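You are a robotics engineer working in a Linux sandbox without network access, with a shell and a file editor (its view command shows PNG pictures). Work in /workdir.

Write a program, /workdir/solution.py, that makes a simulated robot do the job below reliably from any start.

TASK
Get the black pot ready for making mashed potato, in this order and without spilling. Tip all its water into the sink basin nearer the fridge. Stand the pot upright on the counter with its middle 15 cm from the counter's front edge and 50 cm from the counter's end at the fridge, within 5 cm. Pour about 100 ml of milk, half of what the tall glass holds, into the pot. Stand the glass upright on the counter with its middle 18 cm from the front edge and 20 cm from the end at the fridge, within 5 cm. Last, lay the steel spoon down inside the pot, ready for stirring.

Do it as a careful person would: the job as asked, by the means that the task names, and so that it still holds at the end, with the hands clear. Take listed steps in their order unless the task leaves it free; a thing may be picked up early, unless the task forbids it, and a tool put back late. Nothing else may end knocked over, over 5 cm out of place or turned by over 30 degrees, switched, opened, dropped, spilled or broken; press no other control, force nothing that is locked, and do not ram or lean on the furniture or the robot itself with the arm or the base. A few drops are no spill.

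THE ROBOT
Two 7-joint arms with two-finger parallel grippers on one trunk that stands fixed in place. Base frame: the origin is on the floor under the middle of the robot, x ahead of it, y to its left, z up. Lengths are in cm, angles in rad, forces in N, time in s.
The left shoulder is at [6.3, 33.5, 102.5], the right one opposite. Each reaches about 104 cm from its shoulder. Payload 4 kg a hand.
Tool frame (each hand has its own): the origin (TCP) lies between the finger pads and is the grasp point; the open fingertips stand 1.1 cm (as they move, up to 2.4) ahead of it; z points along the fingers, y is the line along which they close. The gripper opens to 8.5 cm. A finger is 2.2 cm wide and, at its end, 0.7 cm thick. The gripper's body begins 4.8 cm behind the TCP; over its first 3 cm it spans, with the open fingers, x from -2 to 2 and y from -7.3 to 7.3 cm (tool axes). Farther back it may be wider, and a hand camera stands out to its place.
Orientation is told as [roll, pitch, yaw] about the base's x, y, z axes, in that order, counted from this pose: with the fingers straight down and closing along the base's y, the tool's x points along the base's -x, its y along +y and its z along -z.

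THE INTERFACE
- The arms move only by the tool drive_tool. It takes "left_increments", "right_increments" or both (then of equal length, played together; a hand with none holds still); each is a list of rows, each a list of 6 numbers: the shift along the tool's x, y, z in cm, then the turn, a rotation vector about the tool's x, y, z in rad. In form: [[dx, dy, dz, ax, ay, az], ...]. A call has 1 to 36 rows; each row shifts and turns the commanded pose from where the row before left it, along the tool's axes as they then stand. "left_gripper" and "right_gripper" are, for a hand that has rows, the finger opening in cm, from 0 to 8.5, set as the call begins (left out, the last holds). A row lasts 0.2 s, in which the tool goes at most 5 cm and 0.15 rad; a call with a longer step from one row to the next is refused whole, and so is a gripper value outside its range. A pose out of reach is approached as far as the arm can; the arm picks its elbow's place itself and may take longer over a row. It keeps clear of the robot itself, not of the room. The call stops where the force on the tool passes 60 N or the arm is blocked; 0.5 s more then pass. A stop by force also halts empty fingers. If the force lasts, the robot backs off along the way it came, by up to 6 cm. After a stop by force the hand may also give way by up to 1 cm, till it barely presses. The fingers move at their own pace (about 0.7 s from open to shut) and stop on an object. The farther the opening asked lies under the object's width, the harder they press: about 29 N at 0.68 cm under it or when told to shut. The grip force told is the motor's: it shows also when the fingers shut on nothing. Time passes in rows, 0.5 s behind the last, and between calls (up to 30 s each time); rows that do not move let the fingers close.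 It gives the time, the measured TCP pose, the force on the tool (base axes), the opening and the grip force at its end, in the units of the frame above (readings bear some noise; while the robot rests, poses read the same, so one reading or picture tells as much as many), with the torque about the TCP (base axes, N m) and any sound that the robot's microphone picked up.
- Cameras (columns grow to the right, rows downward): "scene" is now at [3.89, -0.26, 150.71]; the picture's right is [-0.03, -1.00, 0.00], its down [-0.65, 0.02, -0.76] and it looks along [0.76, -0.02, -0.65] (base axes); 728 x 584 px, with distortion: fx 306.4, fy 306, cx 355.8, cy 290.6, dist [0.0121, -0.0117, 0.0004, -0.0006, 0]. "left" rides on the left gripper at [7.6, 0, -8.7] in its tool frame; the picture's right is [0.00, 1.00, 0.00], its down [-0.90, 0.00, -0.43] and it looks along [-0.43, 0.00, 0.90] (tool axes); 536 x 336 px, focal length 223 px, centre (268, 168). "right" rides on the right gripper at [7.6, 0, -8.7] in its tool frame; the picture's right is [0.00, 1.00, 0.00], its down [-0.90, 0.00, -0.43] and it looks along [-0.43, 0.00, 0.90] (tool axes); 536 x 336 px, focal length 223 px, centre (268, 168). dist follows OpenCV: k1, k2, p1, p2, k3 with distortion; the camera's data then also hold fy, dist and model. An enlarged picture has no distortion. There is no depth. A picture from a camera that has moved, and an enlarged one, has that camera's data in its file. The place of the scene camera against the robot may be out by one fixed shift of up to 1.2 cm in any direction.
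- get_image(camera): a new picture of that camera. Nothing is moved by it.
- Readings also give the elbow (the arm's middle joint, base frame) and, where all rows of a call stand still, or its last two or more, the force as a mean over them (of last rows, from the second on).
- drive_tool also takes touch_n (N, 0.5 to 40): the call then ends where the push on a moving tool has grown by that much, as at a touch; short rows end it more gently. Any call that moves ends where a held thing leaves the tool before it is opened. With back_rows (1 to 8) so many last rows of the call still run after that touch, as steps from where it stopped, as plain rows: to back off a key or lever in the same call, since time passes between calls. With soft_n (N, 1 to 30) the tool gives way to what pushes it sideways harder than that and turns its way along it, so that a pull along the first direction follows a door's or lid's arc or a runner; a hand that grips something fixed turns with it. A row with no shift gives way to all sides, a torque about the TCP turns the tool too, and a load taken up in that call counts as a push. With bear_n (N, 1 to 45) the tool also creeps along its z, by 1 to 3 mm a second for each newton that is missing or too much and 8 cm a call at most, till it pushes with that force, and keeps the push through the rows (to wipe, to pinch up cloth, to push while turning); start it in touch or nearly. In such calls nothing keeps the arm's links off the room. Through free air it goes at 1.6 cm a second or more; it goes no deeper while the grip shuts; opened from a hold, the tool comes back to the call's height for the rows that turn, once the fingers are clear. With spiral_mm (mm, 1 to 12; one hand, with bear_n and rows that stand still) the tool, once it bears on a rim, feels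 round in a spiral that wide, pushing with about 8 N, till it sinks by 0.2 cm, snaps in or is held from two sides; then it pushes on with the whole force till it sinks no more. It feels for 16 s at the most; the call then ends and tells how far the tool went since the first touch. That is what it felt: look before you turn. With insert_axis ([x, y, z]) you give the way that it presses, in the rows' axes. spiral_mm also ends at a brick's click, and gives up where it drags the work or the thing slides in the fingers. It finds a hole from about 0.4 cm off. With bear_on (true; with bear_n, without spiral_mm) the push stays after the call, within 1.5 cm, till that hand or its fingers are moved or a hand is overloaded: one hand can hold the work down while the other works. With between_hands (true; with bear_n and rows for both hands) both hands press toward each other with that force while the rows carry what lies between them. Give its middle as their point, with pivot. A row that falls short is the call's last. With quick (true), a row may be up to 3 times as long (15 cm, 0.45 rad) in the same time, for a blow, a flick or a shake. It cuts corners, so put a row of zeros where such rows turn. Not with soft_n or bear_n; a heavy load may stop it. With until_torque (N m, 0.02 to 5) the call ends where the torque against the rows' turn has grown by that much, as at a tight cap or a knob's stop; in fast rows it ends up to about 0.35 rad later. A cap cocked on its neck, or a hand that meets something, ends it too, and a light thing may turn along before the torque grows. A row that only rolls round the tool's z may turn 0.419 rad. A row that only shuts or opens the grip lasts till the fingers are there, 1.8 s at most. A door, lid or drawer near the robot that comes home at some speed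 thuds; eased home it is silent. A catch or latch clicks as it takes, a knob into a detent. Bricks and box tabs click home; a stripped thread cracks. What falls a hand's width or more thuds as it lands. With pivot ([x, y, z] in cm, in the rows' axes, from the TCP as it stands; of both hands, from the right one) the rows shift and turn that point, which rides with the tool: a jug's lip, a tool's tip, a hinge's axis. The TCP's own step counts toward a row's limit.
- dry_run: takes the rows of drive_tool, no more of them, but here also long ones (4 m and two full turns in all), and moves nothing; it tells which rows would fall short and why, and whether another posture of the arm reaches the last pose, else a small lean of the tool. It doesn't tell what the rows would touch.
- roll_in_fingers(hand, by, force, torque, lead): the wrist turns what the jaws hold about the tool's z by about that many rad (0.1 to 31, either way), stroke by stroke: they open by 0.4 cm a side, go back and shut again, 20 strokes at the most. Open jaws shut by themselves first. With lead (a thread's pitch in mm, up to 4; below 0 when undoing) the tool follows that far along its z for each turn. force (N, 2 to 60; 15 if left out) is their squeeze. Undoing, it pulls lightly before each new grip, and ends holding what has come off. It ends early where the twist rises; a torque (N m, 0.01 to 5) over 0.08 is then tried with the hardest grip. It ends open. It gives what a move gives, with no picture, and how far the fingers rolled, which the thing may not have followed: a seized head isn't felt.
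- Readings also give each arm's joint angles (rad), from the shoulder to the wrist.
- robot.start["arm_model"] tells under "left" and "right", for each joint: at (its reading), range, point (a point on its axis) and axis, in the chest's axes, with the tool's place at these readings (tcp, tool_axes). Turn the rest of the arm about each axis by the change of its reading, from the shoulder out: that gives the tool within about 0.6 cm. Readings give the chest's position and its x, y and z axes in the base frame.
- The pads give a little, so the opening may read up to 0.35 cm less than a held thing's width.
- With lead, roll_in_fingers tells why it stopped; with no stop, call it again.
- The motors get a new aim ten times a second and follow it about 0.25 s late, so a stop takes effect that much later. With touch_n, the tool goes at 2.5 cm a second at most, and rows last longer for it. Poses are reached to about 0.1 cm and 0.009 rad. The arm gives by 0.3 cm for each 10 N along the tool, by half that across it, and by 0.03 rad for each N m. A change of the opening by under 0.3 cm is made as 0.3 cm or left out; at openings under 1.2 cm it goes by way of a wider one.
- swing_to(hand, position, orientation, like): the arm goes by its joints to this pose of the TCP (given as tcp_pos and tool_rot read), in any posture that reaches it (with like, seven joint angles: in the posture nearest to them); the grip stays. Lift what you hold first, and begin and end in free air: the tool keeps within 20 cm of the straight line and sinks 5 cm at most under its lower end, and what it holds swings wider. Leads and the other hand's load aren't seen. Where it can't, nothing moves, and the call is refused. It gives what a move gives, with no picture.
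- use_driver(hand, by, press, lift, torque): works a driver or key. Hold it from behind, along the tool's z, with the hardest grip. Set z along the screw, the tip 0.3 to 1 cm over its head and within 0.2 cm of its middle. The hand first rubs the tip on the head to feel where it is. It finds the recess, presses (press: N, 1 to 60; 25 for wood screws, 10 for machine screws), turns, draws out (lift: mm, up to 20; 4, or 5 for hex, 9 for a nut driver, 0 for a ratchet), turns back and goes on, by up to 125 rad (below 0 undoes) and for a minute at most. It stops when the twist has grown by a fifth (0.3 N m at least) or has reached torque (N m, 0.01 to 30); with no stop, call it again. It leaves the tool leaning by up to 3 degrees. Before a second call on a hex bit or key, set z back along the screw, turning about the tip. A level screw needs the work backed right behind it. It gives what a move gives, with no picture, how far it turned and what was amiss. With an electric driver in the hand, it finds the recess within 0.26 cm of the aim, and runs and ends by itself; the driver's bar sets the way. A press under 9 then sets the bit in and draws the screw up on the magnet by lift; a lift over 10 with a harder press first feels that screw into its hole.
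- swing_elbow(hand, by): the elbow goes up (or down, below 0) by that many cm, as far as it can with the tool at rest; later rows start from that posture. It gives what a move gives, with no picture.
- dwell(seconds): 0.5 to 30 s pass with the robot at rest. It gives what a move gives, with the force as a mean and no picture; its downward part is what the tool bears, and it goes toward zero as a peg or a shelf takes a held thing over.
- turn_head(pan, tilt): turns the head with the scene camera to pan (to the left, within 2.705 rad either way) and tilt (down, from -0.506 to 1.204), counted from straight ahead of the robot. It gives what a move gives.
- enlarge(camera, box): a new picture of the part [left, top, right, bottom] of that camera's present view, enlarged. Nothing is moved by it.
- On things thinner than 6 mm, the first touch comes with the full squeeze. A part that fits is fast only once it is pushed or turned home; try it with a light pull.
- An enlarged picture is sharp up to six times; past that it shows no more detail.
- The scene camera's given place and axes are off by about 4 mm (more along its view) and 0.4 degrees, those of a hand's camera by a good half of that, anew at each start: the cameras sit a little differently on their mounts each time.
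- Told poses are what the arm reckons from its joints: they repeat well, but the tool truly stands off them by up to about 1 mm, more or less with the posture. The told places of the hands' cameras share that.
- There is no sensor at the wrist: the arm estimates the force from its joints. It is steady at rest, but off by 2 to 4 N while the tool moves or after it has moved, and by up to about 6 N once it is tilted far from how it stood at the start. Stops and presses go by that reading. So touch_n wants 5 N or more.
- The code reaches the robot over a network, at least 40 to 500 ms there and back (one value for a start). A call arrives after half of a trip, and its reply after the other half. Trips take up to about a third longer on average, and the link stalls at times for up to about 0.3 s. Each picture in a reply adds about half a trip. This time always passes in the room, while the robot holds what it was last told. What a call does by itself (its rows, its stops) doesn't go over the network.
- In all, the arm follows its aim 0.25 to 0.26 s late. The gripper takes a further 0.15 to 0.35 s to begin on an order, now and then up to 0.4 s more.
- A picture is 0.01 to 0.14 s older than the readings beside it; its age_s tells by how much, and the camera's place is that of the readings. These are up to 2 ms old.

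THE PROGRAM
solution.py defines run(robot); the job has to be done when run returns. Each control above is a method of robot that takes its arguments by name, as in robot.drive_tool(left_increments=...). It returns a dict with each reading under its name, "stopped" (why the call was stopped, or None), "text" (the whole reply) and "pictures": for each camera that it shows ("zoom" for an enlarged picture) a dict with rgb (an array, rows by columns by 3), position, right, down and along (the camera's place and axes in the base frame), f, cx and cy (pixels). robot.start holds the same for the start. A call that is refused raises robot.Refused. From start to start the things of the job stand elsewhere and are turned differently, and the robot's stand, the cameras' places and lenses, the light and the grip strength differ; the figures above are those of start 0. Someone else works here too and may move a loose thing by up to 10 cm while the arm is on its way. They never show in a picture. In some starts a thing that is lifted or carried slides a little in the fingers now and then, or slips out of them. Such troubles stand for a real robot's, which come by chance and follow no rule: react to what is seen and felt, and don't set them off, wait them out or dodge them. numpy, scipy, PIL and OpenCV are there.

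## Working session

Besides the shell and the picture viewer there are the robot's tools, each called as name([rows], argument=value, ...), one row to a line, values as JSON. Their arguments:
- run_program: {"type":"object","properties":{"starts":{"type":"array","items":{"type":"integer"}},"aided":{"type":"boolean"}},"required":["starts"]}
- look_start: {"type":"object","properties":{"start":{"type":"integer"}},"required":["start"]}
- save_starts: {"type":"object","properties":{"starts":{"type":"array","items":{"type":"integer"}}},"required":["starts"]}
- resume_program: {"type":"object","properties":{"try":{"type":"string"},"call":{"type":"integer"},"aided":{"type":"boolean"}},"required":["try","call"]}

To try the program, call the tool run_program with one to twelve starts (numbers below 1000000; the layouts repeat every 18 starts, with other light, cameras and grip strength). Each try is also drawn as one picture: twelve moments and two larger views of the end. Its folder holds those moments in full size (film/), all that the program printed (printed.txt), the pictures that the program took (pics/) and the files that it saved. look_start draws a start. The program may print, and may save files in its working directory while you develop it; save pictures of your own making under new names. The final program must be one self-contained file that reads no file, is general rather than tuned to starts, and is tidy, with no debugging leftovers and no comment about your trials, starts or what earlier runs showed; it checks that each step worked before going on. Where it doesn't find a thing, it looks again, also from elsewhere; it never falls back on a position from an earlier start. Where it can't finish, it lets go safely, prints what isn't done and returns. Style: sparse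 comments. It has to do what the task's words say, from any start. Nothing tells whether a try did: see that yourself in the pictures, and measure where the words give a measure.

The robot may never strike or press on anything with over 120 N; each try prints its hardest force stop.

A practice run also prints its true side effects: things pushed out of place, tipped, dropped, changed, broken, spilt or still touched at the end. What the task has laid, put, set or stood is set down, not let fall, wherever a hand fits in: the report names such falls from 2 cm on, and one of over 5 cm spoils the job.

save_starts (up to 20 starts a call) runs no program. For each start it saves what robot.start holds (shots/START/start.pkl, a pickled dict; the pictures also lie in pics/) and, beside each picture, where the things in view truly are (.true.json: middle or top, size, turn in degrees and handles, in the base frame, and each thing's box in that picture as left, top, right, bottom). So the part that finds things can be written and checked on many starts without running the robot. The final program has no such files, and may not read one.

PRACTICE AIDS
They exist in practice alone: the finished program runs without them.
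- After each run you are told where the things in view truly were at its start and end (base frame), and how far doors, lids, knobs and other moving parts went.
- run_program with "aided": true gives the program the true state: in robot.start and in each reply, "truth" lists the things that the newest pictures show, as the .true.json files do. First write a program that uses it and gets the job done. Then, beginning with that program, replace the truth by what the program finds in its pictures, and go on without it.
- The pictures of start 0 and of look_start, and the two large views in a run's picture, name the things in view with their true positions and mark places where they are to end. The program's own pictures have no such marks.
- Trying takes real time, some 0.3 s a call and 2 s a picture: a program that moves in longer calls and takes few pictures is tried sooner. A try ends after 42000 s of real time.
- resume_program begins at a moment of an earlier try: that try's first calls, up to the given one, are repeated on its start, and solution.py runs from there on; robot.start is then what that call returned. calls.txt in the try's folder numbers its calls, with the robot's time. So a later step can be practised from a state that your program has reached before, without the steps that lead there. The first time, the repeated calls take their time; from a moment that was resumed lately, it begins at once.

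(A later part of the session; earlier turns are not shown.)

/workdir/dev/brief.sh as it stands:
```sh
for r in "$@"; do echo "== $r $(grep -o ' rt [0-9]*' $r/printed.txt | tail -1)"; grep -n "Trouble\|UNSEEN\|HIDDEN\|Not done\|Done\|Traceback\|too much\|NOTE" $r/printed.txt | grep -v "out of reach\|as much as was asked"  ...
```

run_program(starts=[1008,1009,1010,1011,1012,1014,1015,1016,1021,1022,1023,1024])

```text
start 1008: the program ran to its end; ended at 262 s after 189 calls; force stops 0; side effects: none; picture: runs/012_start1008/film.png
truly, at the start (base frame, cm): black pot middle [50.6, 4.5, 96.8], turned -163.0 degrees; far sink bowl middle [69.3, 41.8, 83.0], turned 180.0 degrees; sink counter middle [70.1, 54.9, 94.6], turned 180.0 degrees; tall glass middle [59.0, -26.3, 99.0], turned 55.0 degrees; counter beside the fridge top [57.0, -31.0, 91.5], turned 180.0 degrees; spoon middle [55.7, -47.0, 92.4], turned -168.0 degrees; dishwasher program dial middle [39.5, -15.0, 79.5], turned to 0.0 degrees (shut 0.0, open 240.0)
truly, at the end (base frame, cm): black pot middle [50.2, -2.0, 96.8], turned 156.0 degrees; far sink bowl middle [69.3, 41.8, 83.0], turned 180.0 degrees; sink counter middle [70.1, 54.9, 94.6], turned 180.0 degrees; tall glass middle [55.3, -33.2, 99.0], turned 28.0 degrees; counter beside the fridge top [57.0, -31.0, 91.5], turned 180.0 degrees; spoon middle [49.6, -2.1, 92.8], turned -162.0 degrees; pink dishcloth middle [41.7, 54.7, 92.8], its own corners [[45.3, 59.4, 92.2], [44.8, 59.7, 92.6], [43.4, 61.2, 92.6], [45.3, 59.6, 93.7]], 28% lying open
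truly, parts that move: dishwasher program dial turns from 0 (shut) to 240 (open) degrees: 0 at the start, 0 to 0 on the way, 0 at the end; dishwasher power button slides from 0 (shut) to 2 (open) mm: -0 at the start, -0 to -0 on the way, -0 at the end; dishwasher start button slides from 0 (shut) to 2 (open) mm: -0 at the start, -0 to -0 on the way, -0 at the end; tap spout turns from -60 (shut) to 60 (open) degrees: 14 at the start, 14 to 14 on the way, 14 at the end; tap lever turns from 0 (shut) to 70 (open) degrees: 0 at the start, 0 to 0 on the way, 0 at the end; soap pump slides from 0 (shut) to 13 (open) mm: -0 at the start, -0 to -0 on the way, -0 at the end
234, 469, 400]
SEEN pot  3 a 0.65 [50.01 -2.05 96.8 ] yaw -23.6 tilt 0.0 moved 0.28 
187 enlarge left [334, 15, 445, 85]
188 enlarge right [222, 99, 358, 184]
189 enlarge scene [442, 259, 546, 342]
SEEN glass  3 a 0.75 [ 55.43 -33.13  99.  ] yaw -19.6 tilt 0.0 moved 0.02 level 5.42 101 ml
Done.
                                                                                                                                                                                                                                                                                                                                                                                                                                                                                                                                                                                                                                                                                                                                                                                                                                                                                                                                                                                                                                                                                                                                                                                                                                                                                                                                                                                                                                                                                    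                                                                                                                                                                                                                                                                                                                                                                                                                                                                                                                                                                                                                                                                                                                                                                                                    end

start 1009: the program ran to its end; ended at 231 s after 163 calls; force stops 0; side effects: none; picture: runs/012_start1009/film.png
truly, at the start (base frame, cm): black pot middle [50.6, 4.5, 96.8], turned -163.0 degrees; far sink bowl middle [69.3, 41.8, 83.0], turned 180.0 degrees; sink counter middle [70.1, 54.9, 94.6], turned 180.0 degrees; tall glass middle [43.2, -24.8, 99.0], turned -73.0 degrees; counter beside the fridge top [57.0, -31.0, 91.5], turned 180.0 degrees; spoon middle [54.6, -47.4, 92.4], turned -151.0 degrees; dishwasher program dial middle [39.5, -15.0, 79.5], turned to 0.0 degrees (shut 0.0, open 240.0)
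truly, at the end (base frame, cm): black pot middle [50.4, -3.2, 96.8], turned -168.0 degrees; far sink bowl middle [69.3, 41.8, 83.0], turned 180.0 degrees; sink counter middle [70.1, 54.9, 94.6], turned 180.0 degrees; tall glass middle [55.2, -33.2, 99.0], turned -53.0 degrees; counter beside the fridge top [57.0, -31.0, 91.5], turned 180.0 degrees; spoon middle [49.1, -2.6, 92.8], turned 162.0 degrees; pink dishcloth middle [41.7, 54.7, 92.8], its own corners [[45.3, 59.4, 92.2], [44.8, 59.7, 92.6], [43.4, 61.2, 92.6], [45.3, 59.6, 93.7]], 28% lying open
truly, parts that move: dishwasher program dial turns from 0 (shut) to 240 (open) degrees: 0 at the start, 0 to 0 on the way, 0 at the end; dishwasher power button slides from 0 (shut) to 2 (open) mm: -0 at the start, -0 to -0 on the way, -0 at the end; dishwasher start button slides from 0 (shut) to 2 (open) mm: -0 at the start, -0 to -0 on the way, -0 at the end; tap spout turns from -60 (shut) to 60 (open) degrees: 14 at the start, 14 to 14 on the way, 14 at the end; tap lever turns from 0 (shut) to 70 (open) degrees: 0 at the start, 0 to 0 on the way, 0 at the end; soap pump slides from 0 (shut) to 13 (open) mm: -0 at the start, -0 to -0 on the way, -0 at the end
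216, 503, 420]
SEEN pot  3 a 0.59 [50.32 -3.14 96.8 ] yaw 11.7 tilt 0.0 moved 0.78 
161 enlarge left [336, 17, 447, 87]
162 enlarge right [221, 101, 358, 187]
163 enlarge scene [466, 248, 595, 352]
SEEN glass  3 a 0.76 [ 55.11 -33.18  99.  ] yaw -16.1 tilt 0.0 moved 0.01 level 5.66 108 ml
Done.
                                                                                                                                                                                                                                                                                                                                                                                                                                                                                                                                                                                                                                                                                                                                                                                                                                                                                                                                                                                                                                                                                                                                                                                                                                                                                                                                                                                                                                                                                                                                                                                                                                                                                                                                                                                                                                                                                                                                                                                                                                                                                                                                                                                        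                                                                                                end

start 1010: the program ran to its end; ended at 296 s after 186 calls; force stops 0; side effects: none; picture: runs/012_start1010/film.png
truly, at the start (base frame, cm): black pot middle [55.6, 4.5, 96.8], turned -163.0 degrees; far sink bowl middle [74.3, 41.8, 83.0], turned 180.0 degrees; sink counter middle [75.1, 54.9, 94.6], turned 180.0 degrees; tall glass middle [71.1, -27.2, 99.0], turned 124.0 degrees; counter beside the fridge top [62.0, -31.0, 91.5], turned 180.0 degrees; spoon middle [51.6, -48.0, 92.4], turned 159.0 degrees; dishwasher program dial middle [44.5, -15.0, 79.5], turned to 0.0 degrees (shut 0.0, open 240.0)
truly, at the end (base frame, cm): black pot middle [55.4, -3.1, 96.8], turned 156.0 degrees; far sink bowl middle [74.3, 41.8, 83.0], turned 180.0 degrees; sink counter middle [75.1, 54.9, 94.6], turned 180.0 degrees; tall glass middle [59.5, -32.8, 99.0], turned 116.0 degrees; counter beside the fridge top [62.0, -31.0, 91.5], turned 180.0 degrees; spoon middle [55.2, -3.1, 92.8], turned 172.0 degrees; pink dishcloth middle [46.7, 54.7, 92.8], its own corners [[50.3, 59.4, 92.2], [49.8, 59.7, 92.6], [48.4, 61.2, 92.6], [50.3, 59.6, 93.7]], 28% lying open
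truly, parts that move: dishwasher program dial turns from 0 (shut) to 240 (open) degrees: 0 at the start, 0 to 0 on the way, 0 at the end; dishwasher power button slides from 0 (shut) to 2 (open) mm: -0 at the start, -0 to -0 on the way, -0 at the end; dishwasher start button slides from 0 (shut) to 2 (open) mm: -0 at the start, -0 to -0 on the way, -0 at the end; tap spout turns from -60 (shut) to 60 (open) degrees: 14 at the start, 14 to 14 on the way, 14 at the end; tap lever turns from 0 (shut) to 70 (open) degrees: 0 at the start, 0 to 0 on the way, 0 at the end; soap pump slides from 0 (shut) to 13 (open) mm: -0 at the start, -0 to -0 on the way, -0 at the end
 211, 484, 388]
SEEN pot  3 a 0.52 [55.05 -3.1  96.8 ] yaw -23.9 tilt 0.0 moved 0.25 
184 enlarge left [324, 10, 433, 78]
185 enlarge right [228, 85, 361, 169]
186 enlarge scene [450, 240, 562, 330]
SEEN glass  3 a 0.83 [ 59.4  -32.86  99.  ] yaw -11.9 tilt 0.0 moved 0.07 level 4.83 85 ml
Done.
                                                                                                                                                                                                                                                                                                                                                                                                                                                                                                                                                                                                                                                                                                                                                                                                                                                                                                                                                                                                                                                                                                                                                                                                                                                                                                                                                                                                                                                                                    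                                                                                                                                                                                                                                                                                                                                                                                                                                                                                                                                                                                                                                                                                                                                                                                                    end

start 1011: the program ran to its end; ended at 231 s after 171 calls; force stops 0; side effects: none; picture: runs/012_start1011/film.png
truly, at the start (base frame, cm): black pot middle [45.6, 9.5, 96.8], turned -163.0 degrees; far sink bowl middle [64.3, 46.8, 83.0], turned 180.0 degrees; sink counter middle [65.1, 59.9, 94.6], turned 180.0 degrees; tall glass middle [54.5, -19.7, 99.0], turned -140.0 degrees; counter beside the fridge top [52.0, -26.0, 91.5], turned 180.0 degrees; spoon middle [53.8, -42.3, 92.4], turned -162.0 degrees; dishwasher program dial middle [34.5, -10.0, 79.5], turned to 0.0 degrees (shut 0.0, open 240.0)
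truly, at the end (base frame, cm): black pot middle [45.8, 2.1, 96.8], turned 162.0 degrees; far sink bowl middle [64.3, 46.8, 83.0], turned 180.0 degrees; sink counter middle [65.1, 59.9, 94.6], turned 180.0 degrees; tall glass middle [50.4, -27.8, 99.0], turned 176.0 degrees; counter beside the fridge top [52.0, -26.0, 91.5], turned 180.0 degrees; spoon middle [45.3, 1.9, 92.8], turned -139.0 degrees; pink dishcloth middle [36.7, 59.7, 92.8], its own corners [[40.3, 64.4, 92.2], [39.8, 64.7, 92.6], [38.4, 66.2, 92.6], [40.4, 64.6, 93.7]], 28% lying open
truly, parts that move: dishwasher program dial turns from 0 (shut) to 240 (open) degrees: 0 at the start, 0 to 0 on the way, 0 at the end; dishwasher power button slides from 0 (shut) to 2 (open) mm: -0 at the start, -0 to -0 on the way, -0 at the end; dishwasher start button slides from 0 (shut) to 2 (open) mm: -0 at the start, -0 to -0 on the way, -0 at the end; tap spout turns from -60 (shut) to 60 (open) degrees: 14 at the start, 14 to 14 on the way, 14 at the end; tap lever turns from 0 (shut) to 70 (open) degrees: 0 at the start, 0 to 0 on the way, 0 at the end; soap pump slides from 0 (shut) to 13 (open) mm: -0 at the start, -0 to -0 on the way, -0 at the end
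7, 471, 432]
SEEN pot  3 a 0.65 [45.73  1.94 96.8 ] yaw -18.3 tilt 0.0 moved 0.21 
168 enlarge left [335, 29, 453, 103]
169 enlarge right [192, 110, 331, 197]
170 enlarge scene [435, 266, 558, 364]
SEEN glass  3 a 0.83 [ 50.46 -27.82  99.  ] yaw -20.0 tilt 0.0 moved 0.01 level 5.73 110 ml
Done.
                                                                                                                                                                                                                                                                                                                                                                                                                                                                                                                                                                                                                                                                                                                                                                                                                                                                                                                                                                                                                                                                                                                                                                                                                                                                                                                                                                                                                                                                                                                                                                                                                                                                                                                                                                                                                                                                                                                                                                                                                                                                                                                                                                                        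                                                                                                end

start 1012: the program ran to its end; ended at 242 s after 164 calls; force stops 0; side effects: none; picture: runs/012_start1012/film.png
truly, at the start (base frame, cm): black pot middle [45.6, 4.5, 96.8], turned -163.0 degrees; far sink bowl middle [64.3, 41.8, 83.0], turned 180.0 degrees; sink counter middle [65.1, 54.9, 94.6], turned 180.0 degrees; tall glass middle [67.3, -31.7, 99.0], turned -82.0 degrees; counter beside the fridge top [52.0, -31.0, 91.5], turned 180.0 degrees; spoon middle [55.8, -45.1, 92.4], turned -10.0 degrees; colander middle [70.3, 1.5, 98.5], turned -148.0 degrees; dishwasher program dial middle [34.5, -15.0, 79.5], turned to 0.0 degrees (shut 0.0, open 240.0)
truly, at the end (base frame, cm): black pot middle [45.3, -3.5, 96.8], turned 179.0 degrees; far sink bowl middle [64.3, 41.8, 83.0], turned 180.0 degrees; sink counter middle [65.1, 54.9, 94.6], turned 180.0 degrees; tall glass middle [50.2, -33.4, 99.0], turned -94.0 degrees; counter beside the fridge top [52.0, -31.0, 91.5], turned 180.0 degrees; spoon middle [45.3, -3.4, 92.8], turned -16.0 degrees; pink dishcloth middle [36.7, 54.7, 92.8], its own corners [[40.3, 59.4, 92.2], [39.8, 59.7, 92.6], [38.4, 61.2, 92.6], [40.3, 59.6, 93.7]], 28% lying open
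truly, parts that move: dishwasher program dial turns from 0 (shut) to 240 (open) degrees: 0 at the start, 0 to 0 on the way, 0 at the end; dishwasher power button slides from 0 (shut) to 2 (open) mm: -0 at the start, -0 to -0 on the way, -0 at the end; dishwasher start button slides from 0 (shut) to 2 (open) mm: -0 at the start, -0 to -0 on the way, -0 at the end; tap spout turns from -60 (shut) to 60 (open) degrees: 14 at the start, 14 to 14 on the way, 14 at the end; tap lever turns from 0 (shut) to 70 (open) degrees: 0 at the start, 0 to 0 on the way, 0 at the end
233, 514, 451]
SEEN pot  3 a 0.55 [44.91 -3.42 96.8 ] yaw -1.4 tilt 0.0 moved 0.48 
162 enlarge left [349, 22, 464, 94]
163 enlarge right [212, 116, 353, 205]
164 enlarge scene [474, 265, 611, 375]
SEEN glass  3 a 0.81 [ 50.03 -33.32  99.  ] yaw -20.2 tilt 0.0 moved 0.05 level 5.60 106 ml
Done.
                                                                                                                                                                                                                                                                                                                                                                                                                                                                                                                                                                                                                                                                                                                                                                                                                                                                                                                                                                                                                                                                                                                                                                                                                                                                                                                                                                                                                                                                                                                                                                                         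                                                                                                                                                                                                                                                                                                                                                                                                                                                                                                                                                                                                                                                                                               end

start 1014: the program ran to its end; ended at 315 s after 192 calls; force stops 0; side effects: none; picture: runs/012_start1014/film.png
truly, at the start (base frame, cm): black pot middle [55.6, 4.5, 96.8], turned -163.0 degrees; far sink bowl middle [74.3, 41.8, 83.0], turned 180.0 degrees; sink counter middle [75.1, 54.9, 94.6], turned 180.0 degrees; tall glass middle [67.7, -37.1, 99.0], turned 73.0 degrees; counter beside the fridge top [62.0, -31.0, 91.5], turned 180.0 degrees; spoon middle [47.4, -39.2, 92.4], turned 71.0 degrees
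truly, at the end (base frame, cm): black pot middle [55.1, -3.0, 96.8], turned -179.0 degrees; far sink bowl middle [74.3, 41.8, 83.0], turned 180.0 degrees; sink counter middle [75.1, 54.9, 94.6], turned 180.0 degrees; tall glass middle [58.4, -32.9, 99.0], turned 104.0 degrees; counter beside the fridge top [62.0, -31.0, 91.5], turned 180.0 degrees; spoon middle [54.6, -3.2, 92.8], turned 75.0 degrees; pink dishcloth middle [46.7, 54.7, 92.8], its own corners [[50.3, 59.4, 92.2], [49.8, 59.7, 92.6], [48.4, 61.2, 92.6], [50.3, 59.6, 93.7]], 28% lying open
truly, parts that move: dishwasher power button slides from 0 (shut) to 2 (open) mm: -0 at the start, -0 to -0 on the way, -0 at the end; dishwasher program dial turns from 0 (shut) to 240 (open) degrees: 0 at the start, 0 to 0 on the way, 0 at the end; dishwasher start button slides from 0 (shut) to 2 (open) mm: -0 at the start, -0 to -0 on the way, -0 at the end; tap spout turns from -60 (shut) to 60 (open) degrees: 14 at the start, 14 to 14 on the way, 14 at the end; tap lever turns from 0 (shut) to 70 (open) degrees: 0 at the start, 0 to 0 on the way, 0 at the end; soap pump slides from 0 (shut) to 13 (open) mm: -0 at the start, -0 to -0 on the way, -0 at the end
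, 212, 485, 399]
SEEN pot  3 a 0.57 [54.59 -2.82 96.8 ] yaw 0.7 tilt 0.0 moved 0.45 
190 enlarge left [326, 12, 436, 81]
191 enlarge right [224, 89, 358, 173]
192 enlarge scene [453, 244, 572, 339]
SEEN glass  3 a 0.82 [ 58.34 -32.67  99.  ] yaw -28.0 tilt 0.0 moved 0.02 level 5.70 110 ml
Done.
                                                                                                                                                                                                                                                                                                                                                                                                                                                                                                                                                                                                                                                                                                                                                                                                                                                                                                                                                                                                                                                                                                                                                                                                                                                                                                                                                                                                                                                                                                                                                                                                                                                                                                                                                                                                                                                                                                                                                                                                                                                                                                                                                                                        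                                                                                                end

start 1015: the program ran to its end; ended at 287 s after 170 calls; force stops 0; side effects: none; picture: runs/012_start1015/film.png
truly, at the start (base frame, cm): black pot middle [45.6, 4.5, 96.8], turned -163.0 degrees; far sink bowl middle [64.3, 41.8, 83.0], turned 180.0 degrees; sink counter middle [65.1, 54.9, 94.6], turned 180.0 degrees; tall glass middle [41.5, -30.9, 99.0], turned -179.0 degrees; counter beside the fridge top [52.0, -31.0, 91.5], turned 180.0 degrees; spoon middle [55.2, -44.1, 92.4], turned -162.0 degrees; colander middle [70.3, 1.5, 98.5], turned -148.0 degrees; dishwasher program dial middle [34.5, -15.0, 79.5], turned to 0.0 degrees (shut 0.0, open 240.0); dishwasher power button middle [35.4, -9.0, 78.9], slid to -0.0 (shut 0.0, open 0.2)
truly, at the end (base frame, cm): black pot middle [45.2, -3.5, 96.8], turned -168.0 degrees; far sink bowl middle [64.3, 41.8, 83.0], turned 180.0 degrees; sink counter middle [65.1, 54.9, 94.6], turned 180.0 degrees; tall glass middle [49.8, -33.2, 99.0], turned -158.0 degrees; counter beside the fridge top [52.0, -31.0, 91.5], turned 180.0 degrees; spoon middle [44.7, -3.8, 92.8], turned -168.0 degrees; pink dishcloth middle [36.7, 54.7, 92.8], its own corners [[40.3, 59.4, 92.2], [39.8, 59.7, 92.6], [38.4, 61.2, 92.6], [40.3, 59.6, 93.7]], 28% lying open
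truly, parts that move: dishwasher program dial turns from 0 (shut) to 240 (open) degrees: 0 at the start, 0 to 0 on the way, 0 at the end; dishwasher power button slides from 0 (shut) to 2 (open) mm: -0 at the start, -0 to -0 on the way, -0 at the end; dishwasher start button slides from 0 (shut) to 2 (open) mm: -0 at the start, -0 to -0 on the way, -0 at the end; tap spout turns from -60 (shut) to 60 (open) degrees: 14 at the start, 14 to 14 on the way, 14 at the end; tap lever turns from 0 (shut) to 70 (open) degrees: 0 at the start, 0 to 0 on the way, 0 at the end
233, 504, 444]
SEEN pot  3 a 0.48 [44.88 -3.74 96.8 ] yaw 12.5 tilt 0.0 moved 0.44 
168 enlarge left [350, 24, 465, 96]
169 enlarge right [211, 117, 353, 207]
170 enlarge scene [463, 265, 595, 370]
SEEN glass  3 a 0.83 [ 49.77 -33.15  99.  ] yaw -23.8 tilt 0.0 moved 0.03 level 5.51 104 ml
Done.
                                                                                                                                                                                                                                                                                                                                                                                                                                                                                                                                                                                                                                                                                                                                                                                                                                                                                                                                                                                                                                                                                                                                                                                                                                                                                                                                                                                                                                                                                                                                                                                         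                                                                                                                                                                                                                                                                                                                                                                                                                                                                                                                                                                                                                                                                                               end

start 1016: the program ran to its end; ended at 249 s after 160 calls; force stops 0; side effects: none; picture: runs/012_start1016/film.png
truly, at the start (base frame, cm): black pot middle [45.6, 4.5, 96.8], turned -163.0 degrees; far sink bowl middle [64.3, 41.8, 83.0], turned 180.0 degrees; sink counter middle [65.1, 54.9, 94.6], turned 180.0 degrees; tall glass middle [41.8, -23.3, 99.0], turned -158.0 degrees; counter beside the fridge top [52.0, -31.0, 91.5], turned 180.0 degrees; spoon middle [43.6, -43.3, 92.4], turned 4.0 degrees; colander middle [70.3, 1.5, 98.5], turned -148.0 degrees; dishwasher program dial middle [34.5, -15.0, 79.5], turned to 0.0 degrees (shut 0.0, open 240.0)
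truly, at the end (base frame, cm): black pot middle [45.6, -0.7, 96.8], turned -168.0 degrees; far sink bowl middle [64.3, 41.8, 83.0], turned 180.0 degrees; sink counter middle [65.1, 54.9, 94.6], turned 180.0 degrees; tall glass middle [50.3, -33.0, 99.0], turned -152.0 degrees; counter beside the fridge top [52.0, -31.0, 91.5], turned 180.0 degrees; spoon middle [45.2, -0.9, 92.8], turned -15.0 degrees; pink dishcloth middle [36.7, 54.7, 92.8], its own corners [[40.3, 59.4, 92.2], [39.8, 59.7, 92.6], [38.4, 61.2, 92.6], [40.3, 59.6, 93.7]], 28% lying open
truly, parts that move: dishwasher program dial turns from 0 (shut) to 240 (open) degrees: 0 at the start, 0 to 0 on the way, 0 at the end; dishwasher power button slides from 0 (shut) to 2 (open) mm: -0 at the start, -0 to -0 on the way, -0 at the end; dishwasher start button slides from 0 (shut) to 2 (open) mm: -0 at the start, -0 to -0 on the way, -0 at the end; tap spout turns from -60 (shut) to 60 (open) degrees: 14 at the start, 14 to 14 on the way, 14 at the end; tap lever turns from 0 (shut) to 70 (open) degrees: 0 at the start, 0 to 0 on the way, 0 at the end; soap pump slides from 0 (shut) to 13 (open) mm: -0 at the start, -0 to -0 on the way, -0 at the end
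235, 499, 450]
SEEN pot  3 a 0.59 [45.55 -0.97 96.8 ] yaw 12.2 tilt 0.0 moved 0.07 
158 enlarge left [348, 23, 463, 95]
159 enlarge right [211, 115, 353, 204]
160 enlarge scene [470, 266, 605, 374]
SEEN glass  3 a 0.82 [ 50.38 -33.    99.  ] yaw -27.9 tilt 0.0 moved 0.01 level 5.71 110 ml
Done.
                                                                                                                                                                                                                                                                                                                                                                                                                                                                                                                                                                                                                                                                                                                                                                                                                                                                                                                                                                                                                                                                                                                                                                                                                                                                                                                                                                                                                                                                                                                                                                                                                                                                                                                                                                                                                                                                                                                                                                                                                                                                                                                                                                                        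                                                                                                end

start 1021: the program ran to its end; ended at 242 s after 161 calls; force stops 0; side effects: none; picture: runs/012_start1021/film.png
truly, at the start (base frame, cm): black pot middle [45.6, 4.5, 96.8], turned -163.0 degrees; far sink bowl middle [64.3, 41.8, 83.0], turned 180.0 degrees; sink counter middle [65.1, 54.9, 94.6], turned 180.0 degrees; tall glass middle [58.9, -25.7, 99.0], turned -83.0 degrees; counter beside the fridge top [52.0, -31.0, 91.5], turned 180.0 degrees; spoon middle [40.3, -47.5, 92.4], turned 146.0 degrees; colander middle [70.3, 1.5, 98.5], turned -148.0 degrees
truly, at the end (base frame, cm): black pot middle [45.7, -1.8, 96.8], turned 162.0 degrees; far sink bowl middle [64.3, 41.8, 83.0], turned 180.0 degrees; sink counter middle [65.1, 54.9, 94.6], turned 180.0 degrees; tall glass middle [50.5, -33.0, 99.0], turned -117.0 degrees; counter beside the fridge top [52.0, -31.0, 91.5], turned 180.0 degrees; spoon middle [45.8, -2.0, 92.8], turned 146.0 degrees; pink dishcloth middle [36.7, 54.7, 92.8], its own corners [[40.3, 59.4, 92.2], [39.8, 59.7, 92.6], [38.4, 61.2, 92.6], [40.3, 59.6, 93.7]], 28% lying open
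truly, parts that move: dishwasher power button slides from 0 (shut) to 2 (open) mm: -0 at the start, -0 to -0 on the way, -0 at the end; dishwasher program dial turns from 0 (shut) to 240 (open) degrees: 0 at the start, 0 to 0 on the way, 0 at the end; dishwasher start button slides from 0 (shut) to 2 (open) mm: -0 at the start, -0 to -0 on the way, -0 at the end; tap spout turns from -60 (shut) to 60 (open) degrees: 14 at the start, 14 to 14 on the way, 14 at the end; tap lever turns from 0 (shut) to 70 (open) degrees: 0 at the start, 0 to 0 on the way, 0 at the end; soap pump slides from 0 (shut) to 13 (open) mm: -0 at the start, -0 to -0 on the way, -0 at the end
46, 474, 421]
SEEN pot  3 a 0.57 [45.88 -2.09 96.8 ] yaw -18.5 tilt 0.0 moved 0.40 
159 enlarge left [348, 22, 462, 94]
160 enlarge right [212, 114, 353, 203]
161 enlarge scene [448, 272, 557, 360]
SEEN glass  3 a 0.81 [ 50.61 -33.05  99.  ] yaw -24.0 tilt 0.0 moved 0.02 level 5.65 108 ml
Done.
                                                                                                                                                                                                                                                                                                                                                                                                                                                                                                                                                                                                                                                                                                                                                                                                                                                                                                                                                                                                                                                                                                                                                                                                                                                                                                                                                                                                                                                                                    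                                                                                                                                                                                                                                                                                                                                                                                                                                                                                                                                                                                                                                                                                                                                                                                                    end

start 1022: the program ran to its end; ended at 443 s after 292 calls; force stops 0; side effects: none; picture: runs/012_start1022/film.png
truly, at the start (base frame, cm): black pot middle [50.6, 4.5, 96.8], turned -163.0 degrees; far sink bowl middle [69.3, 41.8, 83.0], turned 180.0 degrees; sink counter middle [70.1, 54.9, 94.6], turned 180.0 degrees; tall glass middle [50.5, -26.2, 99.0], turned 22.0 degrees; spoon middle [67.0, -34.3, 92.4], turned 86.0 degrees; dishwasher program dial middle [39.5, -15.0, 79.5], turned to 0.0 degrees (shut 0.0, open 240.0)
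truly, at the end (base frame, cm): black pot middle [50.9, -0.8, 96.8], turned -162.0 degrees; far sink bowl middle [69.3, 41.8, 83.0], turned 180.0 degrees; sink counter middle [70.1, 54.9, 94.6], turned 180.0 degrees; tall glass middle [53.2, -33.2, 99.0], turned 23.0 degrees; counter beside the fridge top [57.0, -31.0, 91.5], turned 180.0 degrees; spoon middle [49.8, -0.4, 92.8], turned 130.0 degrees; pink dishcloth middle [41.7, 54.7, 92.8], its own corners [[45.3, 59.4, 92.2], [44.8, 59.7, 92.6], [43.4, 61.2, 92.6], [45.3, 59.6, 93.7]], 28% lying open
truly, parts that move: dishwasher program dial turns from 0 (shut) to 240 (open) degrees: 0 at the start, 0 to 0 on the way, 0 at the end; dishwasher power button slides from 0 (shut) to 2 (open) mm: -0 at the start, -0 to -0 on the way, -0 at the end; dishwasher start button slides from 0 (shut) to 2 (open) mm: -0 at the start, -0 to -0 on the way, -0 at the end; tap spout turns from -60 (shut) to 60 (open) degrees: 14 at the start, 14 to 14 on the way, 14 at the end; tap lever turns from 0 (shut) to 70 (open) degrees: 0 at the start, 0 to 0 on the way, 0 at the end; soap pump slides from 0 (shut) to 13 (open) mm: -0 at the start, -0 to -0 on the way, -0 at the end
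 224, 472, 403]
SEEN pot  3 a 0.53 [50.88 -0.68 96.8 ] yaw 18.0 tilt 0.0 moved 0.13 
290 enlarge left [340, 18, 453, 88]
291 enlarge right [217, 104, 355, 191]
292 enlarge scene [452, 258, 567, 350]
SEEN glass  3 a 0.74 [ 53.43 -33.05  99.  ] yaw -20.1 tilt 0.0 moved 0.04 level 5.26 97 ml
Done.
                                                                                                                                                                                                                                                                                                                                                                                                                                                                                                                                                                                                                                                                                                                                                                                                                                                                                                                                                                                                                                                                                                                                                                                                                                                                                                                                                                                                                                                                                                                                                                                                                                                                                                                                                                                                                                                                                                                                                                                                                                                                                                                                                                                        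                                                                                                end

start 1023: the program ran to its end; ended at 242 s after 160 calls; force stops 0; side effects: none; picture: runs/012_start1023/film.png
truly, at the start (base frame, cm): black pot middle [45.6, 9.5, 96.8], turned -163.0 degrees; far sink bowl middle [64.3, 46.8, 83.0], turned 180.0 degrees; sink counter middle [65.1, 59.9, 94.6], turned 180.0 degrees; tall glass middle [47.1, -19.1, 99.0], turned -33.0 degrees; spoon middle [50.4, -40.0, 92.4], turned -7.0 degrees; dishwasher program dial middle [34.5, -10.0, 79.5], turned to 0.0 degrees (shut 0.0, open 240.0)
truly, at the end (base frame, cm): black pot middle [45.4, 4.4, 96.8], turned -156.0 degrees; far sink bowl middle [64.3, 46.8, 83.0], turned 180.0 degrees; sink counter middle [65.1, 59.9, 94.6], turned 180.0 degrees; tall glass middle [50.4, -27.7, 99.0], turned -42.0 degrees; counter beside the fridge top [52.0, -26.0, 91.5], turned 180.0 degrees; spoon middle [45.2, 4.1, 92.8], turned -5.0 degrees; pink dishcloth middle [36.7, 59.7, 92.8], its own corners [[40.3, 64.4, 92.2], [39.8, 64.7, 92.6], [38.4, 66.2, 92.6], [40.4, 64.6, 93.7]], 28% lying open
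truly, parts that move: dishwasher program dial turns from 0 (shut) to 240 (open) degrees: 0 at the start, 0 to 0 on the way, 0 at the end; dishwasher power button slides from 0 (shut) to 2 (open) mm: -0 at the start, -0 to -0 on the way, -0 at the end; dishwasher start button slides from 0 (shut) to 2 (open) mm: -0 at the start, -0 to -0 on the way, -0 at the end; tap spout turns from -60 (shut) to 60 (open) degrees: 14 at the start, 14 to 14 on the way, 14 at the end; tap lever turns from 0 (shut) to 70 (open) degrees: 0 at the start, 0 to 0 on the way, 0 at the end; soap pump slides from 0 (shut) to 13 (open) mm: -0 at the start, -0 to -0 on the way, -0 at the end
, 237, 463, 439]
SEEN pot  3 a 0.63 [45.3  4.3 96.8] yaw 24.6 tilt 0.0 moved 0.15 
158 enlarge left [336, 30, 455, 104]
159 enlarge right [190, 108, 330, 196]
160 enlarge scene [437, 266, 564, 368]
SEEN glass  3 a 0.76 [ 50.21 -27.7   99.  ] yaw -27.8 tilt 0.0 moved 0.03 level 5.75 111 ml
Done.
                                                                                                                                                                                                                                                                                                                                                                                                                                                                                                                                                                                                                                                                                                                                                                                                                                                                                                                                                                                                                                                                                                                                                                                                                                                                                                                                                                                                                                                                                    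                                                                                                                                                                                                                                                                                                                                                                                                                                                                                                                                                                                                                                                                                                                                                                                                    end

start 1024: the program ran to its end; ended at 426 s after 236 calls; force stops 0; side effects: none; picture: runs/012_start1024/film.png
truly, at the start (base frame, cm): black pot middle [50.6, 4.5, 96.8], turned -163.0 degrees; far sink bowl middle [69.3, 41.8, 83.0], turned 180.0 degrees; sink counter middle [70.1, 54.9, 94.6], turned 180.0 degrees; tall glass middle [65.1, -29.1, 99.0], turned -35.0 degrees; counter beside the fridge top [57.0, -31.0, 91.5], turned 180.0 degrees; spoon middle [53.0, -50.5, 92.4], turned 7.0 degrees; dishwasher program dial middle [39.5, -15.0, 79.5], turned to 0.0 degrees (shut 0.0, open 240.0)
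truly, at the end (base frame, cm): black pot middle [50.4, -2.9, 96.8], turned 168.0 degrees; far sink bowl middle [69.3, 41.8, 83.0], turned 180.0 degrees; sink counter middle [70.1, 54.9, 94.6], turned 180.0 degrees; tall glass middle [55.7, -33.0, 99.0], turned -50.0 degrees; counter beside the fridge top [57.0, -31.0, 91.5], turned 180.0 degrees; spoon middle [50.3, -2.8, 92.8], turned 19.0 degrees; pink dishcloth middle [41.7, 54.7, 92.8], its own corners [[45.3, 59.4, 92.2], [44.8, 59.7, 92.6], [43.4, 61.2, 92.6], [45.3, 59.6, 93.7]], 28% lying open
truly, parts that move: dishwasher program dial turns from 0 (shut) to 240 (open) degrees: 0 at the start, 0 to 0 on the way, 0 at the end; dishwasher power button slides from 0 (shut) to 2 (open) mm: -0 at the start, -0 to -0 on the way, -0 at the end; dishwasher start button slides from 0 (shut) to 2 (open) mm: -0 at the start, -0 to -0 on the way, -0 at the end; tap spout turns from -60 (shut) to 60 (open) degrees: 14 at the start, 14 to 14 on the way, 14 at the end; tap lever turns from 0 (shut) to 70 (open) degrees: 0 at the start, 0 to 0 on the way, 0 at the end; soap pump slides from 0 (shut) to 13 (open) mm: -0 at the start, -0 to -0 on the way, -0 at the end
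232, 481, 414]
SEEN pot  3 a 0.60 [49.99 -2.6  96.8 ] yaw -12.1 tilt 0.0 moved 0.53 
234 enlarge left [332, 15, 444, 85]
235 enlarge right [220, 97, 356, 183]
236 enlarge scene [448, 258, 562, 349]
SEEN glass  3 a 0.73 [ 55.77 -32.64  99.  ] yaw -15.7 tilt 0.0 moved 0.07 level 5.39 100 ml
Done.
                                                                                                                                                                                                                                                                                                                                                                                                                                                                                                                                                                                                                                                                                                                                                                                                                                                                                                                                                                                                                                                                                                                                                                                                                                                                                                                                                                                                                                                                                                                                                                                                                                                                                                                                                                                                                                                                                                                                                                                                                                                                                                                                                                                        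                                                                                                end
```

```bash
cd /workdir && bash dev/brief.sh runs/012_* && for r in runs/012_*; do echo $r $(grep "^SEEN glass" $r/printed.txt | sed 's/SEEN glass \(held\)\?.* \([0-9]*\) ml/\2\1/; s/held/h/' | tr '\n' ' '); done; grep -h NOTE runs/012_*/printed.txt | sed 's/[0-9.]\+/N/g' | sort | uniq -c | sort -rn | head -20
```

```text
== runs/012_start1008  rt 18147
76:   NOTE stopped in row 8 (left hand): the held thing left the tool; the commanded pose is now the measured one
77:Trouble while trying to tip the water into the sink: stopped in row 8 (left hand): the held thing left the tool; the commanded pose is now the meas
334:Done.
== runs/012_start1009  rt 17985
276:Done.
== runs/012_start1010  rt 20980
237:UNSEEN spoon  3 a 0.17 [ 52.08 -48.25  92.4 ] yaw 158.6 tilt 0.0 moved 0.54 
238:Trouble while trying to lay the spoon in the pot: the spoon is not where it was seen before
252:UNSEEN spoon  3 a 0.26 [ 51.13 -49.    92.4 ] yaw 159.2 tilt 0.0 moved 1.13 
314:Done.
== runs/012_start1011  rt 17260
139:Trouble while trying to pour the milk into the pot: it found no way there; nothing moved
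288:Done.
== runs/012_start1012  rt 19364
99:UNSEEN glass  1 a 0.49 [ 67.54 -31.8   99.  ] yaw 0.0 tilt 0.0 moved 0.18 level 8.03 202 ml
103:HIDDEN glass
105:UNSEEN glass  1 a 0.50 [ 67.66 -31.79  99.  ] yaw 0.0 tilt 0.0 moved 0.04 level 8.03 201 ml
278:Done.
== runs/012_start1014  rt 18656
99:UNSEEN glass  1 a 0.47 [ 67.73 -36.93  99.  ] yaw 0.0 tilt 0.0 moved 0.01 level 7.75 188 ml
104:UNSEEN glass  1 a 0.46 [ 67.76 -36.9   99.  ] yaw 0.0 tilt 0.0 moved 0.12 level 7.73 187 ml
105:HIDDEN glass
330:Done.
== runs/012_start1015  rt 21142
287:Done.
== runs/012_start1016  rt 18913
273:Done.
== runs/012_start1021  rt 18138
275:Done.
== runs/012_start1022  rt 27358
71:   NOTE stopped in row 6 (right hand): the held thing left the tool; the commanded pose is now the measured one
72:Trouble while trying to tip the water into the sink: stopped in row 6 (right hand): the held thing left the tool; the commanded pose is now the mea
307:Trouble while trying to lay the spoon in the pot: the spoon did not come to rest on the pot's floor
372:Trouble while trying to lay the spoon in the pot: the spoon did not come to rest on the pot's floor
395:UNSEEN spoon  3 a 0.31 [ 66.76 -34.01  92.4 ] yaw 101.1 tilt 0.0 moved 0.65 
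409:UNSEEN spoon  3 a 0.41 [ 66.63 -33.94  92.4 ] yaw 111.9 tilt 0.0 moved 0.09 
410:Trouble while trying to lay the spoon in the pot: the spoon is not where it was seen before
427:UNSEEN spoon  3 a 0.43 [ 66.58 -34.06  92.4 ] yaw 113.3 tilt 0.0 moved 0.34 
428:Trouble while trying to lay the spoon in the pot: the spoon is not where it was seen before
445:UNSEEN spoon  3 a 0.43 [ 66.42 -33.95  92.4 ] yaw 113.6 tilt 0.0 moved 0.57 
446:Trouble while trying to lay the spoon in the pot: the spoon is not where it was seen before
511:Done.
== runs/012_start1023  rt 18595
272:Done.
== runs/012_start1024  rt 27290
270:Trouble while trying to lay the spoon in the pot: the spoon did not come to rest on the pot's floor
331:Trouble while trying to lay the spoon in the pot: the spoon did not come to rest on the pot's floor
409:Done.
runs/012_start1008 202 202 202 204 203 204 202 200 199h 103h 102h 101 101
runs/012_start1009 205 205 207 205 207 205 206 205h 108h 106h 108 108
runs/012_start1010 201 201 198 201 205 197 196 201h 82h 83h 85 85
runs/012_start1011 201 201 205 201 203 203 199 198 203h 109h 112h 110 110
runs/012_start1012 201 201 202 203 203 206 200h 105h 104h 106 106
runs/012_start1014 201 201 201 203 203 202 203h 203 203 201 202 200h 108h 111h 109 110
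runs/012_start1015 201 201 206 201 202 203 205 205h 115h 105h 100h 102 104
runs/012_start1016 204 204 205 203 203 206 205 205h 110h 111h 110 110
runs/012_start1021 204 202 203 202 204 201 200 201h 109h 107h 108 108
runs/012_start1022 204 204 204 205 202 204 203 202 186h 88h 93h 96 97
runs/012_start1023 204 205 205 204 206 208 209 206h 110h 112h 111 111
runs/012_start1024 202 201 201 201 205 203 204 200h 110h 102h 103h 100 100
     34    NOTE stopped in row N (right hand): the force on the tool changed by as much as was asked; the commanded pose now lies on the row's line, as far along as the tool got
     25    NOTE stopped in row N (left hand): the force on the tool changed by as much as was asked; the commanded pose now lies on the row's line, as far along as the tool got
     24    NOTE right hand out of reach, approached as far as the arm can: row N
      1    NOTE stopped in row N (right hand): the held thing left the tool; the commanded pose is now the measured one
      1    NOTE stopped in row N (left hand): the held thing left the tool; the commanded pose is now the measured one
```

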